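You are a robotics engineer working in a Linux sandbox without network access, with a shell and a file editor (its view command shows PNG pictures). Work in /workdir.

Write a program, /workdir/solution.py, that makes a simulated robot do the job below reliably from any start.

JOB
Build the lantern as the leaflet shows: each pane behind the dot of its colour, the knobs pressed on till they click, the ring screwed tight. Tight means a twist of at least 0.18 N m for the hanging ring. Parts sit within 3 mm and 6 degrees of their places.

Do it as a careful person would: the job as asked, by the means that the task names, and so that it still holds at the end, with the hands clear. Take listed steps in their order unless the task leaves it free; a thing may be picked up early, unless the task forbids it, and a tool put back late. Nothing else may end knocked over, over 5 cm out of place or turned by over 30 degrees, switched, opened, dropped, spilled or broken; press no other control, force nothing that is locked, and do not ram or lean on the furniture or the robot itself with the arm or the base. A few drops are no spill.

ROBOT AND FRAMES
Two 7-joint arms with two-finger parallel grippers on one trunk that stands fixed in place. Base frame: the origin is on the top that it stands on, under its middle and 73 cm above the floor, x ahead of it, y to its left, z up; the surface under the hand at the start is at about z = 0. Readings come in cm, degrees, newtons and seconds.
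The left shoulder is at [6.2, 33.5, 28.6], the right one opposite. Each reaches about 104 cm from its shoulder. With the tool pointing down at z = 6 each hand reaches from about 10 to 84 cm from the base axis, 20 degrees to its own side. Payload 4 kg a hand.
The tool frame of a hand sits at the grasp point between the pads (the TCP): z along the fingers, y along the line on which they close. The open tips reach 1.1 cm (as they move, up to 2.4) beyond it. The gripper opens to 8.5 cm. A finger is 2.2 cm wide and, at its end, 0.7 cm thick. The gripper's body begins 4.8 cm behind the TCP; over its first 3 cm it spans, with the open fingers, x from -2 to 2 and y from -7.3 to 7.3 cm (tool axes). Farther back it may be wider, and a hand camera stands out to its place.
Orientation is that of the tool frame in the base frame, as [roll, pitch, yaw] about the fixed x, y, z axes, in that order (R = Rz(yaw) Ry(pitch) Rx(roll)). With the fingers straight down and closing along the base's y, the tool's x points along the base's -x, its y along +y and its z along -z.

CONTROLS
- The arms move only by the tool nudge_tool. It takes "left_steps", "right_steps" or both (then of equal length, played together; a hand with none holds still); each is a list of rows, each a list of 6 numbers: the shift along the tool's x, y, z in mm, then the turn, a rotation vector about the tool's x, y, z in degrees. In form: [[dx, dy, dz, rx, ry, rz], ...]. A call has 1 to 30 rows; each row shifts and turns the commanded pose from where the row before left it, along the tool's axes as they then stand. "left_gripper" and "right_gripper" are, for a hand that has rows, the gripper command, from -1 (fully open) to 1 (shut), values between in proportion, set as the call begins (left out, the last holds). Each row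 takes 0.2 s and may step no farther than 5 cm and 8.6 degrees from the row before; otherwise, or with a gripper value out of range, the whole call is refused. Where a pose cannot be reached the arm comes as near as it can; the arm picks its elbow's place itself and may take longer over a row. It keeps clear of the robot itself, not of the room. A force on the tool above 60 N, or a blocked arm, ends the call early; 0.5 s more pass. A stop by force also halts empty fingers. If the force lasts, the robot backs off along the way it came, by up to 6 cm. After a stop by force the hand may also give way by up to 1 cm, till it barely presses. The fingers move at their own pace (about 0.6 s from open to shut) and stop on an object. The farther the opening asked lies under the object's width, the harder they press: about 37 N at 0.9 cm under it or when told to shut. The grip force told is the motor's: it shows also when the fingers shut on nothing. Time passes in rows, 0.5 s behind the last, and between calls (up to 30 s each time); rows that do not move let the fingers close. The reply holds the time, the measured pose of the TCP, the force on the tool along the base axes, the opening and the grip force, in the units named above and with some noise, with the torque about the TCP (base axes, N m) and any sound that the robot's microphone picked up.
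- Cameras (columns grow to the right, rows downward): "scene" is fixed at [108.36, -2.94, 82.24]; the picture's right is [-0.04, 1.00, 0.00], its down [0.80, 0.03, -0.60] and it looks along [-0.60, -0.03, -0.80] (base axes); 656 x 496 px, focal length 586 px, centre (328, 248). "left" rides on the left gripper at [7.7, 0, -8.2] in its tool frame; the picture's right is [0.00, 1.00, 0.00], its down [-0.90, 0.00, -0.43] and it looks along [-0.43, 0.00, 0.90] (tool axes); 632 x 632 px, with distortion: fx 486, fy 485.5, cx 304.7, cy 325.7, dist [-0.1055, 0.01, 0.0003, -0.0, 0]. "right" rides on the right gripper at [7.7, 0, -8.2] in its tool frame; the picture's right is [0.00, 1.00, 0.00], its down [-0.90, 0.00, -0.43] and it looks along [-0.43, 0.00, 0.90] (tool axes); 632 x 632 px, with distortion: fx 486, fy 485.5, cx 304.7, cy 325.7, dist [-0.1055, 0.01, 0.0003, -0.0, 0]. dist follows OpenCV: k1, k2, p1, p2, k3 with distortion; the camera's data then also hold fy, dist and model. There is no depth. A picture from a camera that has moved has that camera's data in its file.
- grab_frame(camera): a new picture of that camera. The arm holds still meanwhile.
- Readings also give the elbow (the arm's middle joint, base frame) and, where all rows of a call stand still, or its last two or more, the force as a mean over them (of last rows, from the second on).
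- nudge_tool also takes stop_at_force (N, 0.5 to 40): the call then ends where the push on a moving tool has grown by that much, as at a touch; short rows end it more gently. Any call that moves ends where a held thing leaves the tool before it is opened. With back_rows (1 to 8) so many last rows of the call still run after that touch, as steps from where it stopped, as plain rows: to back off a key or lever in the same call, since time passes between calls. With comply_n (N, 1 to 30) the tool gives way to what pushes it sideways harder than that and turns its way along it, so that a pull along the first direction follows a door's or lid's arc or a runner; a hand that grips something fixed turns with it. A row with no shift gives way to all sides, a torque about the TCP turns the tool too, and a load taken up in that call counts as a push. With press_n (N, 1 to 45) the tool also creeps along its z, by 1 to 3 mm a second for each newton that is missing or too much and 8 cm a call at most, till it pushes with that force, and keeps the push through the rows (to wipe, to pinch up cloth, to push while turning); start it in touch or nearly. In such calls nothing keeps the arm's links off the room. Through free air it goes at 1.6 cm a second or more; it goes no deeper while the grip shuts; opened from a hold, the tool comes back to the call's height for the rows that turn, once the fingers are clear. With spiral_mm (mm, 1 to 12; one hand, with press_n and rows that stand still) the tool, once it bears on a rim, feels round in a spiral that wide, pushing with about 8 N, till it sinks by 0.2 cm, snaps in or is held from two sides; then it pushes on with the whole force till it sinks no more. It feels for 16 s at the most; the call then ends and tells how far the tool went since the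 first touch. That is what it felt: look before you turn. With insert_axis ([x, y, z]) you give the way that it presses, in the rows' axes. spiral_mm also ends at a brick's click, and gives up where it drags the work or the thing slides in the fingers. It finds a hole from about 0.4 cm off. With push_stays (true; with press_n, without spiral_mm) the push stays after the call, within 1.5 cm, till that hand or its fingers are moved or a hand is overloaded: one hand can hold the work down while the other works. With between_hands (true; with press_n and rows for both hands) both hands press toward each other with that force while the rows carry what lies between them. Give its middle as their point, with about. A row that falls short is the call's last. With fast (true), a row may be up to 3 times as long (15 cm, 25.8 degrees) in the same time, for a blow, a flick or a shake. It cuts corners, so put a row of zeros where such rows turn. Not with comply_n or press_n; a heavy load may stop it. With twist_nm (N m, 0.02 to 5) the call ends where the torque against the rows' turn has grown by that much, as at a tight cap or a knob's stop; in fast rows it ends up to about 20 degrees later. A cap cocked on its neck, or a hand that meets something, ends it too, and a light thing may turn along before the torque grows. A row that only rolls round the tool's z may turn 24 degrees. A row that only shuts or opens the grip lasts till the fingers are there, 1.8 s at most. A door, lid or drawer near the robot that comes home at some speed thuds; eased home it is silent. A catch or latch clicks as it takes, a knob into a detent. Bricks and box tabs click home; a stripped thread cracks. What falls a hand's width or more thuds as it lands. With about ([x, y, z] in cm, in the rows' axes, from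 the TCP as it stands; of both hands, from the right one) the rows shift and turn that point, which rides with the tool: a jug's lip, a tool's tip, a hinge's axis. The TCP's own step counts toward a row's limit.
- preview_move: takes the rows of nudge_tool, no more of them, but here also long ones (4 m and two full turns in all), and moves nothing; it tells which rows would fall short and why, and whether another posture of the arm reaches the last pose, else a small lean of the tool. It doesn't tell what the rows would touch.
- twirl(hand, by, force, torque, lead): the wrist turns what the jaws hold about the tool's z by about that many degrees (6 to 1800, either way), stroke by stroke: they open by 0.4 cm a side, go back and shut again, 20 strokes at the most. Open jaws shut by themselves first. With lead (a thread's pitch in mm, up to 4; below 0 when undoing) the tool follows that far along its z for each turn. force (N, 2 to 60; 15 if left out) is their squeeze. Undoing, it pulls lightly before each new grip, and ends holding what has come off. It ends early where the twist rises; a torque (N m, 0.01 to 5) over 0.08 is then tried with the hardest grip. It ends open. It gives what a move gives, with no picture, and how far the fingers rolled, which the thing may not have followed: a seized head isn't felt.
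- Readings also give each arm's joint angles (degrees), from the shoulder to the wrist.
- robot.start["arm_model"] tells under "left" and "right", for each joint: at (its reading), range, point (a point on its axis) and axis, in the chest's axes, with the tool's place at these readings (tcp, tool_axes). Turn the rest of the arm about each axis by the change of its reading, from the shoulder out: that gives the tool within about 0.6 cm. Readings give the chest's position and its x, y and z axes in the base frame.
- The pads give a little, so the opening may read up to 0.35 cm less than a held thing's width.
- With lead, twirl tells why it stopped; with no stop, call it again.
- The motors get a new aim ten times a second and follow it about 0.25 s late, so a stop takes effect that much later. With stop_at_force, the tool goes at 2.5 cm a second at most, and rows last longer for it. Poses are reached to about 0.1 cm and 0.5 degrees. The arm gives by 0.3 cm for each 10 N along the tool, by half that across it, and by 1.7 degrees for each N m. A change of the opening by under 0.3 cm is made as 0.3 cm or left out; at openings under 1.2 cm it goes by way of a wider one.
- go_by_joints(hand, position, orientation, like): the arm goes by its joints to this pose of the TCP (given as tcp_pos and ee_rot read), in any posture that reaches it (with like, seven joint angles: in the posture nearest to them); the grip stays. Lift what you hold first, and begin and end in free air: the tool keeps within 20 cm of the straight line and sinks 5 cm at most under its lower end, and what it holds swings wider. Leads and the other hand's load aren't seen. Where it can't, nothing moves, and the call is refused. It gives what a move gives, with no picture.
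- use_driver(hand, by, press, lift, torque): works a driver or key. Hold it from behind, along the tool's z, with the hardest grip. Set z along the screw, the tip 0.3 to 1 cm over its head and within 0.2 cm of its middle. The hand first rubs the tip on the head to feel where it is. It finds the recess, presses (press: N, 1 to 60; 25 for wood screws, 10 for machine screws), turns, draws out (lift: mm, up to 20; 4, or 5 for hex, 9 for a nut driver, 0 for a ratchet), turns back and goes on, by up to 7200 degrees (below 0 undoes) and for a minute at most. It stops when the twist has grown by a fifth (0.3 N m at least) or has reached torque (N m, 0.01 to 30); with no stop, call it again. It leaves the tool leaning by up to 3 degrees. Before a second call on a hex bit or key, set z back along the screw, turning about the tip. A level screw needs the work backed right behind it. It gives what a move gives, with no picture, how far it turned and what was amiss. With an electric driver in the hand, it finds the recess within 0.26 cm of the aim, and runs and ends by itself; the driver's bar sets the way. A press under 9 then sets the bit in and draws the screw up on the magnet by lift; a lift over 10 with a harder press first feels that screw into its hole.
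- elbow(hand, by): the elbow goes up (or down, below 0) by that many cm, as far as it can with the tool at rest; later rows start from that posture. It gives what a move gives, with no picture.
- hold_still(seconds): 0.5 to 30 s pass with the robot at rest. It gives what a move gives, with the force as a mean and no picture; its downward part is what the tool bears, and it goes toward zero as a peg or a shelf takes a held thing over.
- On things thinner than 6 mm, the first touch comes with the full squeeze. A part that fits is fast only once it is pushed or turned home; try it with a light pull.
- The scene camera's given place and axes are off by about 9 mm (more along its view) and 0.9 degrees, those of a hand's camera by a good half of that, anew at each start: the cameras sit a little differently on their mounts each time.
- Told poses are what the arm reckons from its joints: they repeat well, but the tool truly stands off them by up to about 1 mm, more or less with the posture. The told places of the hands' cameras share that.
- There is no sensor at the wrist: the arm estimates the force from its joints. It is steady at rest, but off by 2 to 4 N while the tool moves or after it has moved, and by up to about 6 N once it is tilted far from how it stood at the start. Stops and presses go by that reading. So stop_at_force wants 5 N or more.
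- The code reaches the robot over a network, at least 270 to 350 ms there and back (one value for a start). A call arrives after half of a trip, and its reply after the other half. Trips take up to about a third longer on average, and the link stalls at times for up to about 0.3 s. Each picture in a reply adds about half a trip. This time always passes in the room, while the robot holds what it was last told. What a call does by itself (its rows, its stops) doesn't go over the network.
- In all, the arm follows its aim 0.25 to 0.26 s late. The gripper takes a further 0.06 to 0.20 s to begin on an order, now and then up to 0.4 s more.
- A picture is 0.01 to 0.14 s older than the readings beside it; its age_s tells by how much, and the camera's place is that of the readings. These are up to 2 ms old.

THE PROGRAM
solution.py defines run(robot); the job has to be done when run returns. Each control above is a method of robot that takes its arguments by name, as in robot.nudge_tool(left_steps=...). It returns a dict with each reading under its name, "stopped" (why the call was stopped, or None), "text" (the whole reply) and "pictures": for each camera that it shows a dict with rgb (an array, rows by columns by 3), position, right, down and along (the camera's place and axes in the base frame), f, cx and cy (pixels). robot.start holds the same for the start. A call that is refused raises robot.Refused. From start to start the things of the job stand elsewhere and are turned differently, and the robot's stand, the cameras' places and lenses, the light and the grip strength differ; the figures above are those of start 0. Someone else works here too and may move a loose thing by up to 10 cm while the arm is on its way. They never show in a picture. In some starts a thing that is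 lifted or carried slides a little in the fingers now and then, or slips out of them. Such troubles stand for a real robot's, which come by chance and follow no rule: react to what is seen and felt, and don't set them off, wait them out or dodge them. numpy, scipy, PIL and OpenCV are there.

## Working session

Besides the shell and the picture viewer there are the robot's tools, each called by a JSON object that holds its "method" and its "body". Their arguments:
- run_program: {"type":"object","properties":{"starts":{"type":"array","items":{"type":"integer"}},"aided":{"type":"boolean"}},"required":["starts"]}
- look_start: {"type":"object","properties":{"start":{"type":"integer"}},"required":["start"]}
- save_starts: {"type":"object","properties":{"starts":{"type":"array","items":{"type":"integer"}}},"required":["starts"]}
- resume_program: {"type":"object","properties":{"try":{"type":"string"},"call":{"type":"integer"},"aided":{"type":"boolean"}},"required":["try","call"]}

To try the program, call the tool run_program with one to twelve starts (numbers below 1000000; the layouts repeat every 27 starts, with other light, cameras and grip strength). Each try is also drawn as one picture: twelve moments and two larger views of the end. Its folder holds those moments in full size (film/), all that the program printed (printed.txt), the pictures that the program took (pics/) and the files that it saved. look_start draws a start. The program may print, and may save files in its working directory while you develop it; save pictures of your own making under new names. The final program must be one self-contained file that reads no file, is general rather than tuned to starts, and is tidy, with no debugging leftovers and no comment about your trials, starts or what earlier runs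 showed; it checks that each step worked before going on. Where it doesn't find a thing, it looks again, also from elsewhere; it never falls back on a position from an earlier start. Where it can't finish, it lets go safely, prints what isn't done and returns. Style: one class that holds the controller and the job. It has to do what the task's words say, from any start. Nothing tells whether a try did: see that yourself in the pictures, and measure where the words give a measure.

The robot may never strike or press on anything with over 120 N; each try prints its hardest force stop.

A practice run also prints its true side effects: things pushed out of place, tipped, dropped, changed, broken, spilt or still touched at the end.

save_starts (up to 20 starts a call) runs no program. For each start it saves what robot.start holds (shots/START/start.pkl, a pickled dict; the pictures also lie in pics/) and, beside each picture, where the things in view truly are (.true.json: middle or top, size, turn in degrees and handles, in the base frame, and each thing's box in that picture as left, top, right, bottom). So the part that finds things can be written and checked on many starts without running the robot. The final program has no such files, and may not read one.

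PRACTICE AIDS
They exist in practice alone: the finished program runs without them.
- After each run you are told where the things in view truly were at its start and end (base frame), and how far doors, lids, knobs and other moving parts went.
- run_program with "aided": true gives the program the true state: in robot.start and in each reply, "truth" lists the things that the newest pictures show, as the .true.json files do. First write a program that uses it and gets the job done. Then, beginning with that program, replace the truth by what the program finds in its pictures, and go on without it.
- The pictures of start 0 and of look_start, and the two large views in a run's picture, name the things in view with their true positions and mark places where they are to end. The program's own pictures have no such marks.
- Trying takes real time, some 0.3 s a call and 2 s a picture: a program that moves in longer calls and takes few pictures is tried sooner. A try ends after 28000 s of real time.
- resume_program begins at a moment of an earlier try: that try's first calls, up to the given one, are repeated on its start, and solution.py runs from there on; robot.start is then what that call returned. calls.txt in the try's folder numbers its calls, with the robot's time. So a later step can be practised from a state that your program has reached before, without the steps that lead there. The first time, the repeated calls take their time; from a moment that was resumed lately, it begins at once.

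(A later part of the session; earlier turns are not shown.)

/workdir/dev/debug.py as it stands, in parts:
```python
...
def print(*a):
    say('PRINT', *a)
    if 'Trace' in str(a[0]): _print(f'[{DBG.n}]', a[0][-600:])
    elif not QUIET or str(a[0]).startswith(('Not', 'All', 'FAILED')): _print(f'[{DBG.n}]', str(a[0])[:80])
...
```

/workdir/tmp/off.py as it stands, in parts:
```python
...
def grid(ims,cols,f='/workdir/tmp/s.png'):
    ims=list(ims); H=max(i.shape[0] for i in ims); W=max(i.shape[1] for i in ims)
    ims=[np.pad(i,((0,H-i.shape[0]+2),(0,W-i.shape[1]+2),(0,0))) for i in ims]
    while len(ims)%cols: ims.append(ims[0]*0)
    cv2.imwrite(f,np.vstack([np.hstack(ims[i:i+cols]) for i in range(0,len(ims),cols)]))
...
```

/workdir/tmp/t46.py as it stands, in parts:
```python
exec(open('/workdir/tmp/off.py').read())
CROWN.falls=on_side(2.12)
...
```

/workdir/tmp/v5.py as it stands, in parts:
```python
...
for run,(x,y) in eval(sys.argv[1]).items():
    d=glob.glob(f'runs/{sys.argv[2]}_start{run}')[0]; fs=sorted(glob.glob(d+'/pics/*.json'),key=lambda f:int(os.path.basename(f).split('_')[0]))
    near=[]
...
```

```bash
cd /workdir && sed -n 250,560p src/d_job.py
```

```text
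                swing = np.abs(solve(self.arm, tool) - self.joints).max()
                detour = min((angle(heading(yaw), heading(side)) + swing / 8 for side in sides), default=swing)
                hidden = 1 - self.shown(part, tool) if part else 0
                options.append((cost + abs(pitch - slope) / 20 + detour / 90 + 3 * hidden, tool))
        if not options:
            return []
        self.travel(min(options, key=lambda option: option[0])[1])
        return [self.look()]

    def look_round(self, target, span, slope, sides, part=None):
        """Pictures of a point from several sides, counted from the shoulder's."""
        return [view for side in sides
                for view in self.look_at(target, span, slope, [bearing(target - self.arm.shoulder) + side], part)]

    def look_over_table(self, slope=85):
        """Pictures of the whole table from above."""
        views = []
        for point in sorted(self.lookouts, key=lambda p: (self.nearest_hands(p)[0] != self.hand, abs(p[1]), p[0])):
            self.use(self.nearest_hands(point)[0])
            views += self.look_at(point, 46, slope)
        return views

    def calibrate(self):
        """Finds how the working hand's camera sits on its mount, from pictures of the frame."""
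        for _ in range(3):
            middle = self.frame.pose[:3, 3] + 7 * Z
            views = (self.look_round(middle, 28, 85, (120,)) + self.look_round(middle, 36, 55, (60, 0, -60))
                     + self.look_round(middle, 27, 70, (-120, 180)))
            found = [(view, *self.sight_frame(view)) for view in views]
            found = [(view, pose) for view, pose, quality in found if quality > SURE]
            if len(found) < 4:
                self.find_frame(self.look_over_table())
                continue
            base = levelled(found[-1][1], 0)
            matches = [match_edges(view, FRAME, pose, 0.1, []) for view, pose in found]

            def errors(values):
                mount, pose = shift(values[:3]) @ turn(values[3:6]), moved(base, values[6:9], values[9:])
                return [misfit(match, pose, match.view.told @ mount) for match in matches]

            values = np.zeros(12)
            for scale in (50, 10, 3, 1.5):
                values = robust_fit(lambda v: np.concatenate(errors(v)), np.concatenate([m.weight for m in matches]),
                                    values, (0.6, 0.6, 0.6, 0.6, 0.6, 0.6, 2, 2, 0.03, 0.1, 0.1, 5), scale)
            self.frame.pose = levelled(moved(base, values[6:9], values[9:]), 0)
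            if all(np.average(np.abs(e), weights=m.weight) < 2.0 for e, m in zip(errors(values), matches)):
                self.mounts[self.hand] = shift(values[:3]) @ turn(values[3:6])
                return views
        raise RuntimeError(f'the {self.hand} camera could not be calibrated')

    def sight_frame(self, view):
        """The frame's pose as a single picture of a camera that may sit askew shows it."""
        grid = window(self.frame.pose[:3, 3], 15) if self.frame else GRID
        poses = guesses(layers([view], grid, []), grid, FRAME, self.table.top[cells(grid)], (0.0,))[:3]
        pose, quality = max((fit([view], FRAME, pose, (1, 1, 1, 1, 1, 5), []) for pose in poses),
                            key=lambda found: found[1], default=(None, 0.0))
        return (nearest_alike(FRAME, pose, self.frame.pose) if self.frame and quality else pose), quality

    def find_frame(self, views):
        self.frame = None
        pose, quality = max(map(self.sight_frame, views), key=lambda found: found[1], default=(None, 0.0))
        if quality < SURE:
            raise RuntimeError('the frame is nowhere to be seen')
        self.frame = SimpleNamespace(kind=FRAME, pose=levelled(pose, 0), seat=None, sure=True)

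    def spot(self, part, views, grid):
        """Looks for a loose part in pictures; tells whether it shows."""
        region = (self.table.top & (self.table.heights < 2))[cells(grid)]
        fallen = part.tries > 0
        screens = [(CAGE if fallen and thing is FRAME else thing, pose) for thing, pose in self.screens(part)]
        pose, quality = detect(views, part.kind, grid, region, screens, fallen, part.pose) if views else (None, 0.0)
        part.sure = quality > SURE
        if part.sure:
            part.pose = pose
            if part.kind.holder is HOLDER and tilt(pose) < 5 and pose[2, 3] < BOARD + 0.4:
                self.holders.append(pose)
        return part.sure

    def survey(self):
        """Maps the table, calibrates both hand cameras and finds the frame and the parts."""
        self.update_floor()
        for hand in HANDS:
            self.use(hand)
        self.park()
        views = [self.look('scene')]
        self.table.top = chart(views, []).top
        lattice = [np.array([x, y, 0.0]) for x in range(20, 90, 20) for y in range(-50, 50, 20)]
        self.lookouts = [point for point in lattice if self.table.top[cells(point)]]
        views += self.look_over_table()
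        self.find_frame(views[1:])
        self.table = chart(views, self.screens())
        self.update_floor()
        for hand in (self.hand, OTHER[self.hand]):
            self.use(hand)
            self.calibrate()
        for view in views:
            view.camera = view.told @ self.mounts[view.name]
        self.holders = []
        self.parts = [SimpleNamespace(kind=place.kind, pose=None, sure=False, origin=None, goal=None, seat=None,
                                      tries=0, misses=0, tried=[]) for place in SEATS]
        for part in sorted(self.parts, key=lambda part: -len(part.kind.skin)):
            self.spot(part, views[1:], GRID)
        self.table = chart(views, self.screens())

    def search(self, part):
        """Finds a loose part: round its last place, then anywhere on the table. Each search that fails is
        followed by one from other sides."""
        if part.pose is not None:
            point, sides = part.pose[:3, 3] * [1, 1, 0] + 3 * Z, np.array([0, 100, -100]) + 50 * part.misses
            self.use(self.nearest_hands(point)[0])
            self.jaws(OPEN)
            if self.spot(part, self.look_round(point, 32, 70 - 5 * part.misses, sides), window(point, 20)):
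                return
        if not self.spot(part, self.look_over_table(85 - 8 * part.misses), GRID):
            part.misses += 1
            raise RuntimeError('it is nowhere to be seen')

    def track(self, views):
        """Finds the lantern in pictures, also if it has been moved; tells whether it shows."""
        before, kind = self.frame.pose, ROOFED_FRAME if self.fitted(ROOF) else FRAME

        def screens(pose, *kinds_left_out):
            return self.screens(*self.fitted()) + [(thing.kind, pose @ inverse(before) @ thing.pose)
                                                   for thing in self.fitted() if thing.kind not in kinds_left_out]

        def fit_from(pose):
            return fit(views, kind, pose, (1, 1, 0.1, 0.15, 0.15, 5), screens(pose, FRAME, ROOF), reach=0.5)

        def turned_right(pose):
            """The eight sides look alike but for the dots and the pins."""
            turns = [nearest_alike(FRAME, pose @ turn(Z, yaw), before) for yaw in (0, 45, 90, 135)]
            return max(turns, key=lambda pose: agreement(views, FRAME, pose, screens(pose, FRAME), doubt=60)
                       - angle(pose[:3, 0], before[:3, 0]) / 500)

        pose, quality = fit_from(levelled(before, 0))
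        if quality < SURE:
            grid = window(before[:3, 3], 25)
            layer = layers(views, grid, [(self.load.part.kind, self.load.part.pose)] if self.load else [])
            for guess in guesses(layer, grid, kind, np.linalg.norm(grid - before[:3, 3], axis=-1) < 13, (0.0,))[:4]:
                guess = fit_from(turned_right(fit_from(guess)[0]))[0]
                borne = agreement(views, kind, guess, screens(guess, FRAME, ROOF), doubt=60)
                if borne > quality + 0.1:
                    pose, quality = guess, borne
        self.frame.sure = quality > 0.35
        if self.frame.sure:
            for thing in self.fitted():
                thing.pose = pose @ inverse(before) @ thing.pose
        return self.frame.sure

    def find_lantern(self):
        for side in (0, 90, -90, 180):
            if self.track(self.look_round(self.frame.pose[:3, 3] + 10 * Z, 42, 75, (side,)) or [self.look()]):
                return
        raise RuntimeError('the lantern is nowhere to be seen')

    def holding(self):
        return bool(self.load) and self.width > self.load.width - 0.18

    def check_hold(self, view):
        """Measures how the load sits in the fingers, which may have let it slide or swing. Of a pane that
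        is held by its faces the camera sees only the edge, which does not tell a slide."""
        part, tool = self.load.part, self.tool
        if not self.holding():
            raise RuntimeError('it has slipped out of the fingers')
        screens = self.screens(part)
        pads = tool @ shift((finger_reach(self.load.width) - 0.8) * Z)
        across, _, along = 0.05 + 0.4 * np.abs(tool[2, :3])
        firm = fit([view], part.kind, part.pose, (0.002, 0.04, 0.002, 0.25, 0.01, 0.5), screens, pads, 0.2)
        slid = fit([view], part.kind, firm[0], (across, 0.02, along, 0.1, 2, 0.3), screens, pads)
        edge_on = part.kind in PANES.values() and self.load.way.closing is Y
        has_slid = not edge_on and slid[1] > max(firm[1] + 0.1, 0.55) and distance(slid[0], firm[0]) > 0.3
        pose, quality = slid if has_slid else firm
        if quality > 0.3:
            self.load.hold = inverse(tool) @ pose

    # ------------------------------------------------------------ planning

    def closings(self, part, way):
        """The nearly level lines along which the fingers may close on a part."""
        if way.closing is not None:
            lines = [sign * part.pose[:3, :3] @ way.closing for sign in (1, -1)]
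        elif stands(part.pose) or overturned(part.pose):
            lines = [unit(np.cross(part.pose[:3, 2], heading(yaw))) for yaw in range(0, 360, 15)]
        else:
            lines = [sign * unit(np.cross(part.pose[:3, 2], Z)) for sign in (1, -1)]
        return [line for line in lines if abs(line[2]) < 0.5]

    def lowered(self, part, way, tool):
        """A grasp with the tips kept above the table, or None if the pads then miss the part."""
        lowest = carry(part.pose, part.kind.corners)[:, 2].min()
        tool = raised(tool, max(0.0, lowest + 0.03 - carry(tool, gripper(way.width).tips)[:, 2].min()))
        contacts = carry(inverse(tool) @ part.pose, way.height * Z + np.outer([-0.4, 0.4], way.width * way.closing))
        on_pads = contacts[:, 2].max() < finger_reach(way.width) - 0.08 and np.abs(contacts[:, 0]).max() < 0.8
        return tool if on_pads else None

    def grasps(self, part):
        """Ways to hold a part as it lies: (cost, grip, tool pose), the plainest first."""
        upright, axis, found = stands(part.pose) or overturned(part.pose), part.pose[:3, 2], []
        for rank, way in enumerate(part.kind.grips):
            if way.lying and upright:
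                continue
            asides = (0, 0.55, -0.55, 0.7, -0.7) if way.low else (0, 0.4, -0.4, 0.75, -0.75)
            slants = (0, 25, -25) if way.closing is None and not upright else (0,)
            for closing, lean, slant in itertools.product(self.closings(part, way), LEANS, slants):
                at = pose_of(carry(part.pose, way.height * Z), closing, -axis * axis[2] if upright else -Z)
                at = moved(at, 0, slant * axis)
                oddness = 0.5 * rank + abs(lean) / (12 if way.low else 30) + abs(slant) / 12
                for aside, cover in itertools.product(asides, {way.cover} if way.low else {way.cover, 0.25}):
                    tool = at @ turn(Y, lean) @ shift([-aside, 0, cover - finger_reach(way.width)])
                    tool = self.lowered(part, way, tool) if way.low else tool
                    if tool is not None:
                        found.append((oddness + abs(aside) + 0.5 * (cover < way.cover), way, tool))
        return sorted(found, key=lambda grasp: grasp[0])

    def pick_cost(self, arm, part, way, tool, points):
        """How awkward it is to take a part with the tool at a pose; infinite if that cannot be done."""
        tips = carry(tool, gripper(way.width).tips)
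        lowest = carry(part.pose, part.kind.corners)[:, 2].min()
        above = carry(inverse(part.pose), tips)[:, 2] if stands(part.pose) else tips[:, 2] - lowest
        if not way.low and above.min() < 0.05 or headroom(gripper(way.width), tool, self.table.heights) < -0.15:
            return math.inf
        wide = gripper(way.width + 1.6)
        room = min(gap(wide, pose, points) for pose in (tool, backed(tool, 2.5), backed(tool, 5), raised(tool, 4)))
        if room < 0.25 or gap(gripper(way.width + 0.4), tool, carry(part.pose, part.kind.skin)) < 0:
            return math.inf
        cost = max(strain(arm, pose) for pose in (tool, backed(tool, 5), raised(tool, 4)))
        if cost < math.inf:
            shapes = [(wide, np.eye(4)), (part.kind, inverse(tool) @ part.pose)]
            up = self.way_up(arm, tool, self.lantern_top() + 3, shapes)
            if not up or not self.is_clear([between(*up, share) for share in (0.25, 0.5, 0.75)], shapes, points, 0.8):
                return math.inf
        for old_way, old in part.tried:
            if old_way is way and abs(tool[:3, 1] @ old[:3, 1]) > 0.8:
                cost += 1.0 + 0.7 * (angle(tool[:3, 2], old[:3, 2]) < 10)
        return cost + float(ramp(room, 2.0, 0.0)) + 2.5 * (headroom(wide, tool, self.table.boards) < -0.3)

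    def stances(self, part, hold, way, goal):
        """The poses in which a held part may be put on a goal. The tool leans only so far, and leaves the
        top free for a hand that is to take over; on a disc the two hands close crosswise."""
        place, lean = self.place_of(goal), angle(hold[2, :3], -Z)
        if goal.onward is not None and part.kind in DISCS:
            return [place @ turn(Z, -bearing(hold[1, :3]))] if lean > 130 else []
        if not stands(place):
            top_free = lean > 81 and way.height < part.kind.grips[0].height - 0.3
            return [place] if goal.onward is None or top_free else []
        if way.closing is Z or goal.host and lean > (8 if part.kind is RING else 50):
            return []
        if part.kind.symmetry and goal.host is FRAME or part.kind in PANES.values():
            return [place @ turn(Z, yaw) for yaw in range(0, 360, part.kind.symmetry)]
        return [place @ turn(Z, yaw - bearing(hold[1, :3])) for yaw in np.arange(0, 360, 22.5)]

    def placing(self, arm, part, hold, way, goals):
        """The best of the goals for a held part: (cost, goal, part's pose), or None."""
        points, wide, best = self.obstacles(part), gripper(way.width + 0.7), None
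        leeway = 0.12 if self.load else 0.0
        for goal in goals:
            for pose in self.stances(part, hold, way, goal):
                tool = raised(pose, way.early * bool(goal.host)) @ inverse(hold)
                height = headroom(gripper(way.width), tool, self.table.heights)
                if height < -0.3 - leeway:
                    continue
                room = min(gap(wide, at, points) for at in (tool, raised(tool, 2), raised(tool, 5), backed(tool, 3)))
                cost = goal.toll + ramp(room, 1.5, 0.0) + ramp(height, 0.0, -0.3) + ((180 - tilt(tool)) / 70) ** 2
                if room > 0.08 - leeway and cost < (best[0] if best else math.inf):
                    hover = raised(pose @ inverse(hold), self.hover_height(goal))
                    cost += max(strain(arm, at) for at in (tool, hover, backed(tool, 3)))
                    if cost < math.inf and goal.host and part.kind is RING:
                        cost += abs(arm.spin * solve(arm, tool)[6] + WOUND) / 60
                    if cost < (best[0] if best else math.inf):
                        best = cost, goal, pose
        return best

    def place_of(self, goal):
        """The base-frame pose of a seat in the lantern, or of a spot on the table."""
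        if goal.host is None:
            return goal.pose
        host = self.fitted(goal.host)[0]
        return host.pose @ (inverse(host.seat.pose) if host.seat else np.eye(4)) @ goal.pose

    def hover_height(self, goal):
        return max(goal.depth + 2, self.lantern_top() + 1.2 - goal.pose[2, 3]) if goal.host else 5.0

    def plan(self, part, goals, hand):
        """The plainest way for a hand to take a part so that it can be put on one of the goals, or None."""
        arm, points, placings, best = self.arms[hand], self.obstacles(part), {}, None
        any_spin = not part.kind.symmetry and (stands(goals[0].pose) or goals[0].onward is not None)
        for cost, way, tool in self.grasps(part):
            if best and cost > max(best.plain, best.cost - 0.6):
                break
            hold = inverse(tool) @ part.pose
            key = id(way), tuple((hold[:3, 2:] if any_spin else hold[:3]).round(1).flat)
            off_axis = part.kind is RING and goals[0].host and abs(hold[0, 3]) > 0.1
            if placings.get(key, True) is None or off_axis or not self.stances(part, hold, way, goals[0]):
                continue
            plain, cost = cost, cost + self.pick_cost(arm, part, way, tool, points)
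            if cost < (best.cost if best else math.inf):
                if key not in placings:
                    placings[key] = self.placing(arm, part, hold, way, goals)
                if placings[key] and cost + placings[key][0] < (best.cost if best else math.inf):
                    best = SimpleNamespace(plain=plain, cost=cost + placings[key][0], hand=hand, way=way, hold=hold,
                                           goals=goals, pose=part.pose)
        return best

    def choose(self, part, seats):
        """A plan that takes a part to a seat, or else to the other hand or onto its foot, or else lays it
        within easier reach; or None. A plan that has failed three times gives way to the next."""
        hands, kind, lies = self.nearest_hands(part.pose[:3, 3]), part.kind, not stands(part.pose)
        options = [(seats, hand) for hand in hands]
        if lies and kind in PASSED_ON:
            options += [(self.meetings(hand, part), hand) for hand in hands]
        elif kind not in PANES.values():
```

```bash
cd /workdir && sed -n 560,800p src/d_job.py
```

```text
        elif kind not in PANES.values():
            options += [(self.free_spots(hand, kind, part.pose, True), hand) for hand in hands]
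        if lies:
            options += [(self.free_spots(hand, kind, part.pose, False), hand) for hand in hands]
        poses = [part.pose, part.pose @ on_head(kind.top[2])] if lies and kind in PANES.values() else [part.pose]
        worn_out = len(part.tried) // 3
        for goals, hand in options:
            plans = [plan for part.pose in poses if (plan := goals and self.plan(part, goals, hand))]
            if plans and not worn_out:
                return min(plans, key=lambda plan: plan.cost)
            worn_out -= bool(plans)
        return None

    def meetings(self, giver, part):
        """Goals in free air, best low over bare table, where a hand can hold a part out to the other one.
        For a disc the hands face each other, which turns it over."""
        taker, way, points = self.arms[OTHER[giver]], part.kind.grips[0], self.obstacles(part)
        grasp = shift([0, 0, finger_reach(way.width) - way.cover]) @ turn(Y, 180) @ shift(-way.height * Z)
        hand, facing, goals = [(gripper(way.width + 1.6), np.eye(4))], part.kind in DISCS, []
        for x, y, z, yaw in itertools.product((35, 47, 59), (-14, 0, 14), (13, 22, 31, 37), (60, 90, 120)):
            side, point = heading(yaw * np.sign(taker.shoulder[1])), np.array([x, y, z], float)
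            pose = pose_of(point, Z, side if facing else 1.1 * side + Z) @ shift(-way.height * Z)
            giving = pose_of(pose[:3, 3], pose[:3, 0], side if facing else -pose[:3, 1])
            toll, spin = min((strain(taker, pose @ turn(Z, spin) @ inverse(grasp)), spin) for spin in (0, 180))
            onward = grasp @ turn(Z, spin)
            tools = [backed(tool, length) for tool in (pose @ inverse(onward), giving) for length in (0, 8)]
            if toll < math.inf and self.is_clear(tools, hand, points, 2.5) and self.is_clear(
                    [pose], [(part.kind, np.eye(4))], points, 2.5):
                toll += strain(taker, backed(tools[0], 5)) + z / 30 + 0.4 * (not self.table.bare[cells(point)])
                ease = min(strain(self.arms[giver], giving @ turn(Z, roll)) for roll in (0, 180))
                goals += [(toll + ease, seat(None, part.kind, pose @ half, toll=toll, onward=onward @ half))
                          for half in (turn(Z, 0), turn(Z, 180))]
        return [goal for cost, goal in sorted(goals, key=lambda found: found[0])[:12] if cost < math.inf]

    def ways_out(self, part):
        """The directions in which a part is free to slide, first those that lead to open table in easy reach."""
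        points, inland, found = self.obstacles(part), ndimage.distance_transform_edt(self.table.top) * CELL, []
        for along in map(heading, range(0, 360, 15)):
            path = [moved(part.pose, step * along) for step in np.linspace(0, SHOVE, 5)]
            gaps = [gap(part.kind, pose, points) for pose in path]
            heights = [headroom(part.kind, pose, self.table.heights) for pose in path]
            corners = carry(path[-1], part.kind.corners)
            free = min(gaps) > min(gaps[0] - 0.1, 0.4) and gaps[-1] > 0.4 and min(heights) > heights[0] - 0.25
            if free and (margin := inland[cells(corners + 1.5 * along)].min()) > 1.5:
                room = min(np.linalg.norm(points[:, None, :2] - corners[:, :2], axis=-1).min(), margin + 2, 7)
                reach = min(np.linalg.norm((corners.mean(axis=0) - arm.shoulder)[:2]) for arm in self.arms.values())
                brushes = min(headroom(part.kind, pose, self.table.boards) for pose in path[2:]) < -0.3
                found.append((0.2 * abs(reach - 50) - room + 2 * brushes, along))
        return [along for _, along in sorted(found, key=lambda way: way[0])]

    def pushers(self, part, along):
        """The ways to set the shut fingers behind a part and push it: (cost, hand, tool pose)."""
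        points, corners, found = self.obstacles(part), carry(part.pose, part.kind.corners), []
        middle = corners.mean(axis=0)
        start = middle - (1.8 + np.max((middle - corners) @ along)) * along
        for hand, yaw, lean in itertools.product(HANDS, range(0, 360, 45), (0, 20, -20, 40, -40)):
            tool = backed(pose_of(start, heading(bearing(along) + yaw), -Z) @ turn(Y, lean), finger_reach(0))
            tool = raised(tool, corners[:, 2].min() + 0.12 - carry(tool, gripper(0).tips)[:, 2].min())
            path = [moved(tool, step * along) for step in np.linspace(0, SHOVE + 1.8, 4)]
            if min(gap(gripper(0), pose, points) for pose in path) > 0.3:
                arm = self.arms[hand]
                cost = self.pick_cost(arm, part, FINGER_TIP, tool, points) + strain(arm, path[-1])
                found.append((cost + abs(lean) / 30 + 0.5 * bool(yaw % 180), hand, tool))
        return [pusher for pusher in found if pusher[0] < math.inf]

    def free_spots(self, hand, kind, origin, upright):
        """Goals on bare table within easy reach of a hand: for a part to stand, or to lie as it did at
        its origin, but turned so that the hand can come at it aslant from its top."""
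        free, arm, points = self.table.bare.copy(), self.arms[hand], self.obstacles()
        free[cells(points)] = False
        free[(GRID[..., 0] < 18) | (np.abs(GRID[..., 1]) > 50)] = False
        room = ndimage.distance_transform_edt(free) * CELL
        reach = np.linalg.norm(GRID[..., :2] - arm.shoulder[:2], axis=-1)
        size = np.linalg.norm(np.ptp(kind.corners, axis=0)[:2 if upright else 3]) / 2
        merit = np.minimum(room, size + 7) - 0.2 * np.abs(reach - 52) - 100 * (room < size + 1)
        merit -= 0.05 * np.linalg.norm(GRID - origin[:3, 3], axis=-1)

        def awkwardness(pose):
            top = heading(bearing(pose[:3, 2]))
            tool = pose_of(pose[:3, 3] + 3 * Z, np.cross(Z, top), -top - Z)
            return min(strain(arm, tool) + 3 * ramp(gap(gripper(4), tool, points), 1.5, 0), 3)

        goals = []
        for _ in range(7 if upright else 3):
            point = GRID[np.unravel_index(np.argmax(merit), merit.shape)]
            if merit.max() < -50:
                break
            merit[np.linalg.norm(GRID - point, axis=-1) < 10] = -200
            for pose in [np.eye(4)] if upright else spun(origin, 360, 30):
                corners = carry(pose, kind.corners)
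                pose = moved(pose, point - [*corners.mean(axis=0)[:2], corners[:, 2].min()])
                goals.append(seat(None, kind, pose, toll=0.05 * len(goals) if upright else awkwardness(pose)))
        return goals

    # ------------------------------------------------------------ handling

    def refine(self, part, views):
        """Corrects a loose part's pose from pictures, the last of which has to show it still there, and the
        same way up."""
        if views:
            kind, screens = part.kind, self.screens(part)
            pose, quality = fit_at_rest(views, kind, part.pose, screens)
            latest = agreement(views[-1:], kind, pose, with_holder(kind, pose, screens), 0.2)
            other_way_up = (kind.underside and len(views) > 1
                            and fit_at_rest(views, kind, pose @ on_head(kind.top[2]), screens)[1] > quality + 0.05)
            if min(quality, latest) < 0.4 or distance(pose, part.pose) > 1.5 or other_way_up:
                part.sure = False
                raise RuntimeError('it is not where it was seen before')
            part.pose = nearest_alike(kind, pose, part.pose)
        return part.pose

    def take(self, part, plan):
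        """Grasps a part after two more looks at it, and lifts it."""
        part.pose, tool = plan.pose, plan.pose @ inverse(plan.hold)
        part.tried.append((plan.way, tool))
        self.use(plan.hand)
        self.jaws(OPEN)
        across = [bearing(sign * tool[:3, 1]) for sign in (1, -1)]
        middle = carry(part.pose, part.kind.corners.mean(axis=0))
        views = self.look_at(middle, 30, (55, 65, 75)[part.tries % 3], across, part)
        self.travel(backed(self.refine(part, views) @ inverse(plan.hold), 5), width=plan.way.width + 1.6)
        part.origin = self.refine(part, views + [self.look()])
        self.clasp(part, plan.way, part.pose, plan.hold)
        self.move(moved(self.aimed, 3 * (part.pose[:3, 2] if stands(part.pose) else Z)), guarded=True)
        under_eaves = self.fitted(ROOF) and distance(part.origin, self.frame.pose) < 10
        if under_eaves:
            self.move(backed(self.aimed, 5), guarded=True)

    def clasp(self, part, way, pose, hold):
        """Takes hold of a part at a pose, from close by."""
        tool = pose @ inverse(hold)
        self.check_reach(tool)
        self.move(backed(tool, 2.5), guarded=True)
        if trouble := self.grasp(way, tool):
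            self.jaws(way.width + 1.6)
            self.move(backed(self.aimed, 3))
            raise RuntimeError(trouble)
        hold = inverse(self.tool) @ pose
        hold[1, 3] -= carry(hold, way.height * Z)[1]
        self.loads[self.hand] = SimpleNamespace(part=part, hold=hold, way=way, width=self.width)

    def grasp(self, way, tool):
        """Brings the fingers round a part and shuts them; returns what went wrong, if anything did."""
        if self.feel(tool) or way.low and self.feel(raised(tool, -0.6), pace=0.1):
            if (tool[:3, 3] - self.tool[:3, 3]) @ tool[:3, 2] > 0.3:
                return 'the fingers met something'
            self.move(raised(self.aimed, 0.03 + finger_reach(way.width) - finger_reach(self.width)))
        self.jaws(way.width - 1.0)
        return None if max(way.width - 0.5, 0.12) < self.width < way.width + 0.35 else 'the fingers missed it'

    def shove(self, part):
        """Pushes a part that cannot be grasped where it lies a little way, with the shut finger tips."""
        part.sure, part.tried = False, []
        if part.kind.holder and stands(part.pose):
            raise RuntimeError('it cannot be grasped')
        for along in self.ways_out(part):
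            if pushers := self.pushers(part, along):
                _, hand, tool = min(pushers, key=lambda pusher: pusher[0])
                self.use(hand)
                self.travel(backed(tool, 2.5), width=0)
                if self.feel(tool, pace=0.25):
                    self.move(raised(self.aimed, 0.15))
                self.feel(moved(self.aimed, (SHOVE + 1.8) * along), 9)
                self.move(moved(self.aimed, 3 * Z - along))
                part.pose = moved(part.pose, SHOVE * along)
                return
        raise RuntimeError('it can neither be grasped nor pushed')

    def release(self, retreat=3):
        """Opens the fingers a little and draws the hand back."""
        load = self.loads.pop(self.hand)
        load.part.pose = self.tool @ load.hold
        self.jaws(max(load.width + 0.7, 1.3))
        self.move(backed(self.aimed, retreat))

    def best_place(self, goals):
        """The goal that suits the load best, and the load's pose there."""
        best = self.placing(self.arm, self.load.part, self.load.hold, self.load.way, goals)
        if not best:
            raise RuntimeError('no place for it can be reached')
        return best[1:]

    def hand_over(self, goals):
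        """Holds the load out in the air, where the other hand takes it by its top."""
        part, giver = self.load.part, self.hand
        goal, pose = self.best_place(goals)
        self.travel(pose @ inverse(self.load.hold))
        self.check_hold(self.look())
        way, pose = part.kind.grips[0], nearest_alike(part.kind, self.tool @ self.load.hold, goal.pose)
        self.use(OTHER[giver])
        self.travel(backed(pose @ inverse(goal.onward), 5), width=way.width + 1.6)
        seen, quality = fit([self.look()], part.kind, pose, (0.1, 0.1, 0.1, 1, 1, 1), self.screens(part), reach=0.5)
        self.clasp(part, way, seen if quality > 0.4 else pose, goal.onward)
        self.use(giver)
        self.release(8)
        self.use(OTHER[giver])

    def set_down(self, goals):
        """Puts the load on a spot of the table."""
        part = self.load.part
        (goal, pose), part.goal = self.best_place(goals), None
        self.travel(raised(pose @ inverse(self.load.hold), goal.depth + 1))
        self.check_hold(self.look())
        tool = pose @ inverse(self.load.hold)
        self.approach(raised(tool, goal.depth + 0.3))
        if self.slide_on(goal, tool) > 1.5 and part.kind.holder is HOLDER:
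            raise RuntimeError('it does not go into its holder')
        self.release()
        part.pose = pose

    def lookout(self, hover):
        """A pose near one over the lantern from which the camera sees the lantern past the load."""
        poses = [moved(hover, height * Z - back * hover[:3, 0] * [1, 1, 0])
                 for height in (4, 9, 14) for back in (6, 3, 9, 0, -1.5, -3, 1.5)]
        landmark = (self.fitted(ROOF) or [self.frame])[0]
        return max([pose for pose in poses if strain(self.arm, pose) < math.inf] + [hover],
                   key=lambda pose: min(self.shown(landmark, pose), 0.3))

    def aim(self, goals):
        """Brings the load just over one of the seats; returns the tool's pose on that seat."""
        part = self.load.part
        for _ in range(4):
            goal, pose = self.best_place(goals)
            part.goal, self.clicked = goal, False
            spin, before = inverse(self.place_of(goal)) @ pose, self.frame.pose
            hover = raised(pose @ inverse(self.load.hold), self.hover_height(goal))
            views = []
            self.travel(self.lookout(hover))
            for height in (goal.depth + 1.0, goal.depth + 0.3):
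                views.append(self.look())
                self.check_hold(views[-1])
                if not self.track(views):
                    self.find_lantern()
                    break
                if distance(before, self.frame.pose) > 1.5 or angle(before[:3, 0], self.frame.pose[:3, 0]) > 5:
                    break
                tool = self.place_of(goal) @ spin @ inverse(self.load.hold)
                if len(views) == 1:
                    self.move(raised(tool, self.hover_height(goal)), guarded=True)
                self.approach(raised(tool, height))
            else:
```

```bash
cd /workdir && cat tmp/off.py; python3 - <<'E'
exec(open('/workdir/tmp/off.py').read())
d='runs/037_start50030'
fs=sorted(glob.glob(d+'/pics/*.json'),key=lambda f:int(os.path.basename(f).split('_')[0]))
ims=[]
for f in fs:
    n=int(os.path.basename(f).split('_')[0])
    if 420<=n<=640:
        im=cv2.resize(cv2.imread(f.replace('.json','.png')),(250,250),interpolation=cv2.INTER_AREA)
        cv2.putText(im,os.path.basename(f)[:-5],(3,14),0,.5,(0,0,255),1); ims.append(im)
print(len(ims))
grid(ims[:30],6)
E
```

```text
import sys,time,json,glob,os,pickle
src=''.join(open(f).read() for f in sorted(glob.glob('/workdir/src/*.py')))
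exec(compile(src,'core','exec'))
np.set_printoptions(suppress=True,linewidth=200)
KINDS = {k.name: k for k in [FRAME, ROOFED_FRAME, CANDLESTICK, PAN, CANDLE, ROOF, KNOB, CROWN, HOOD, RING, *PANES.values()]}
def mkview(path,cal=np.zeros(6),width=8.5):
    c=json.load(open(path.replace('.png','.json'))); rgb=cv2.imread(path)[:,:,::-1].copy()
    b=os.path.basename(path); hand='left' if 'left' in b else 'right' if 'right' in b else 'scene'
    told=pose_of(c['position'],np.array(c['down']),np.array(c['along']))
    tc=first_table_colour(rgb)
    if tc is None: tc=np.array([140,160,144],np.float32)
    return SimpleNamespace(name=hand,rgb=rgb,gain=TABLE_TINT/tc,told=told,camera=told@shift(cal[:3])@turn(cal[3:6]),focus=np.array([c['f'],c.get('fy',c['f'])]),centre=np.array([c['cx'],c['cy']]),distortion=c.get('dist',[0]*5),maps={},screens=[] if hand=='scene' else [(gripper(width).front,told@inverse(CAMERA_MOUNT))])
class Log:
    def __init__(s,run):
        s.dir=glob.glob(f'/workdir/runs/{run}*')[0]; s.d=pickle.load(open(glob.glob(s.dir+'/**/log.pkl',recursive=True)[0],'rb')); s.fits=s.d['fits']; s.table=s.d['table']
        s.pics={int(os.path.basename(f).split('_')[0]):f for f in glob.glob(s.dir+'/pics/*.png') if not os.path.basename(f).startswith('000')}
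        s.order=dict(zip(sorted(s.d['views']),sorted(s.pics)))
    def view(s,n,camera=None):
        d=dict(s.d['views'][n]); v=SimpleNamespace(**d,rgb=cv2.imread(s.pics[s.order[n]])[:,:,::-1].copy(),maps={})
        v.screens=[] if v.name=='scene' else [(gripper(v.width).front,v.tool)]
        if camera is not None: v.camera=camera
        return v
    def fit(s,i):
        f=SimpleNamespace(**s.fits[i]); f.views=[s.view(n,c) for n,c in f.views]; f.kind=KINDS[f.kind]; f.screens=[(KINDS.get(k,HOLDER),p) for k,p in f.screens if k]; return f
    def state(s,n):
        import zlib; return pickle.loads(zlib.decompress(open(glob.glob(s.dir+f'/**/state_{n}.z',recursive=True)[0],'rb').read()))
def draw(view,items,screens=[],sc=1,crop=None,mat=None,tag=None):
    im=view.rgb[:,:,::-1].copy() if mat is None else cv2.cvtColor(likeness(view,mat),cv2.COLOR_GRAY2BGR)
    x0=y0=0
    if crop:
        c=to_pixels(view,project(view,carry(items[0][1],items[0][0].points)))
        if crop=='auto': crop=int(np.clip((c.max(0)-c.min(0)).max()*1.3+20,60,632)); sc=sc/crop
        c=(c.min(0)+c.max(0))/2
        x0,y0=np.clip(c-crop/2,0,632-crop).astype(int); im=im[y0:y0+crop,x0:x0+crop]
    im=cv2.resize(im,None,fx=sc,fy=sc,interpolation=cv2.INTER_CUBIC)
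    for kind,pose in items:
        m=match_edges(view,kind,pose,.12,[x for x in screens if x[1] is not pose]); px=to_pixels(view,project(view,carry(pose,m.points)))
        for p,w in zip(px,m.borne):
            cv2.circle(im,tuple((((p-[x0,y0]+.5)*sc-.5)*8).astype(int)),8 if sc>1.2 else 4,(255,255,0) if w>.5 else (255,0,255),-1,cv2.LINE_AA,3)
    if tag: cv2.putText(im,str(tag),(3,14),0,.5,(0,0,255),1)
    return im
def grid(ims,cols,f='/workdir/tmp/s.png'):
    ims=list(ims); H=max(i.shape[0] for i in ims); W=max(i.shape[1] for i in ims)
    ims=[np.pad(i,((0,H-i.shape[0]+2),(0,W-i.shape[1]+2),(0,0))) for i in ims]
    while len(ims)%cols: ims.append(ims[0]*0)
    cv2.imwrite(f,np.vstack([np.hstack(ims[i:i+cols]) for i in range(0,len(ims),cols)]))
def desc(T): return 'None' if T is None else f"{T[:3,3].round(2)} tilt {tilt(T):.1f} yaw {bearing(T[:3,0]):.1f} ax {bearing(T[:3,2]):.0f}"
def chart_im(t):
    im=np.zeros(GRID.shape[:2]+(3,),np.uint8); im[t.top]=(90,90,90); im[t.bare]=(120,200,120); im[t.heights>.5]=(40,80,140); im[t.heights>11]=(0,140,255); im[t.heights>20]=(255,255,255); return im
if os.path.exists('/workdir/tmp/s.png'): os.remove('/workdir/tmp/s.png')
31
```

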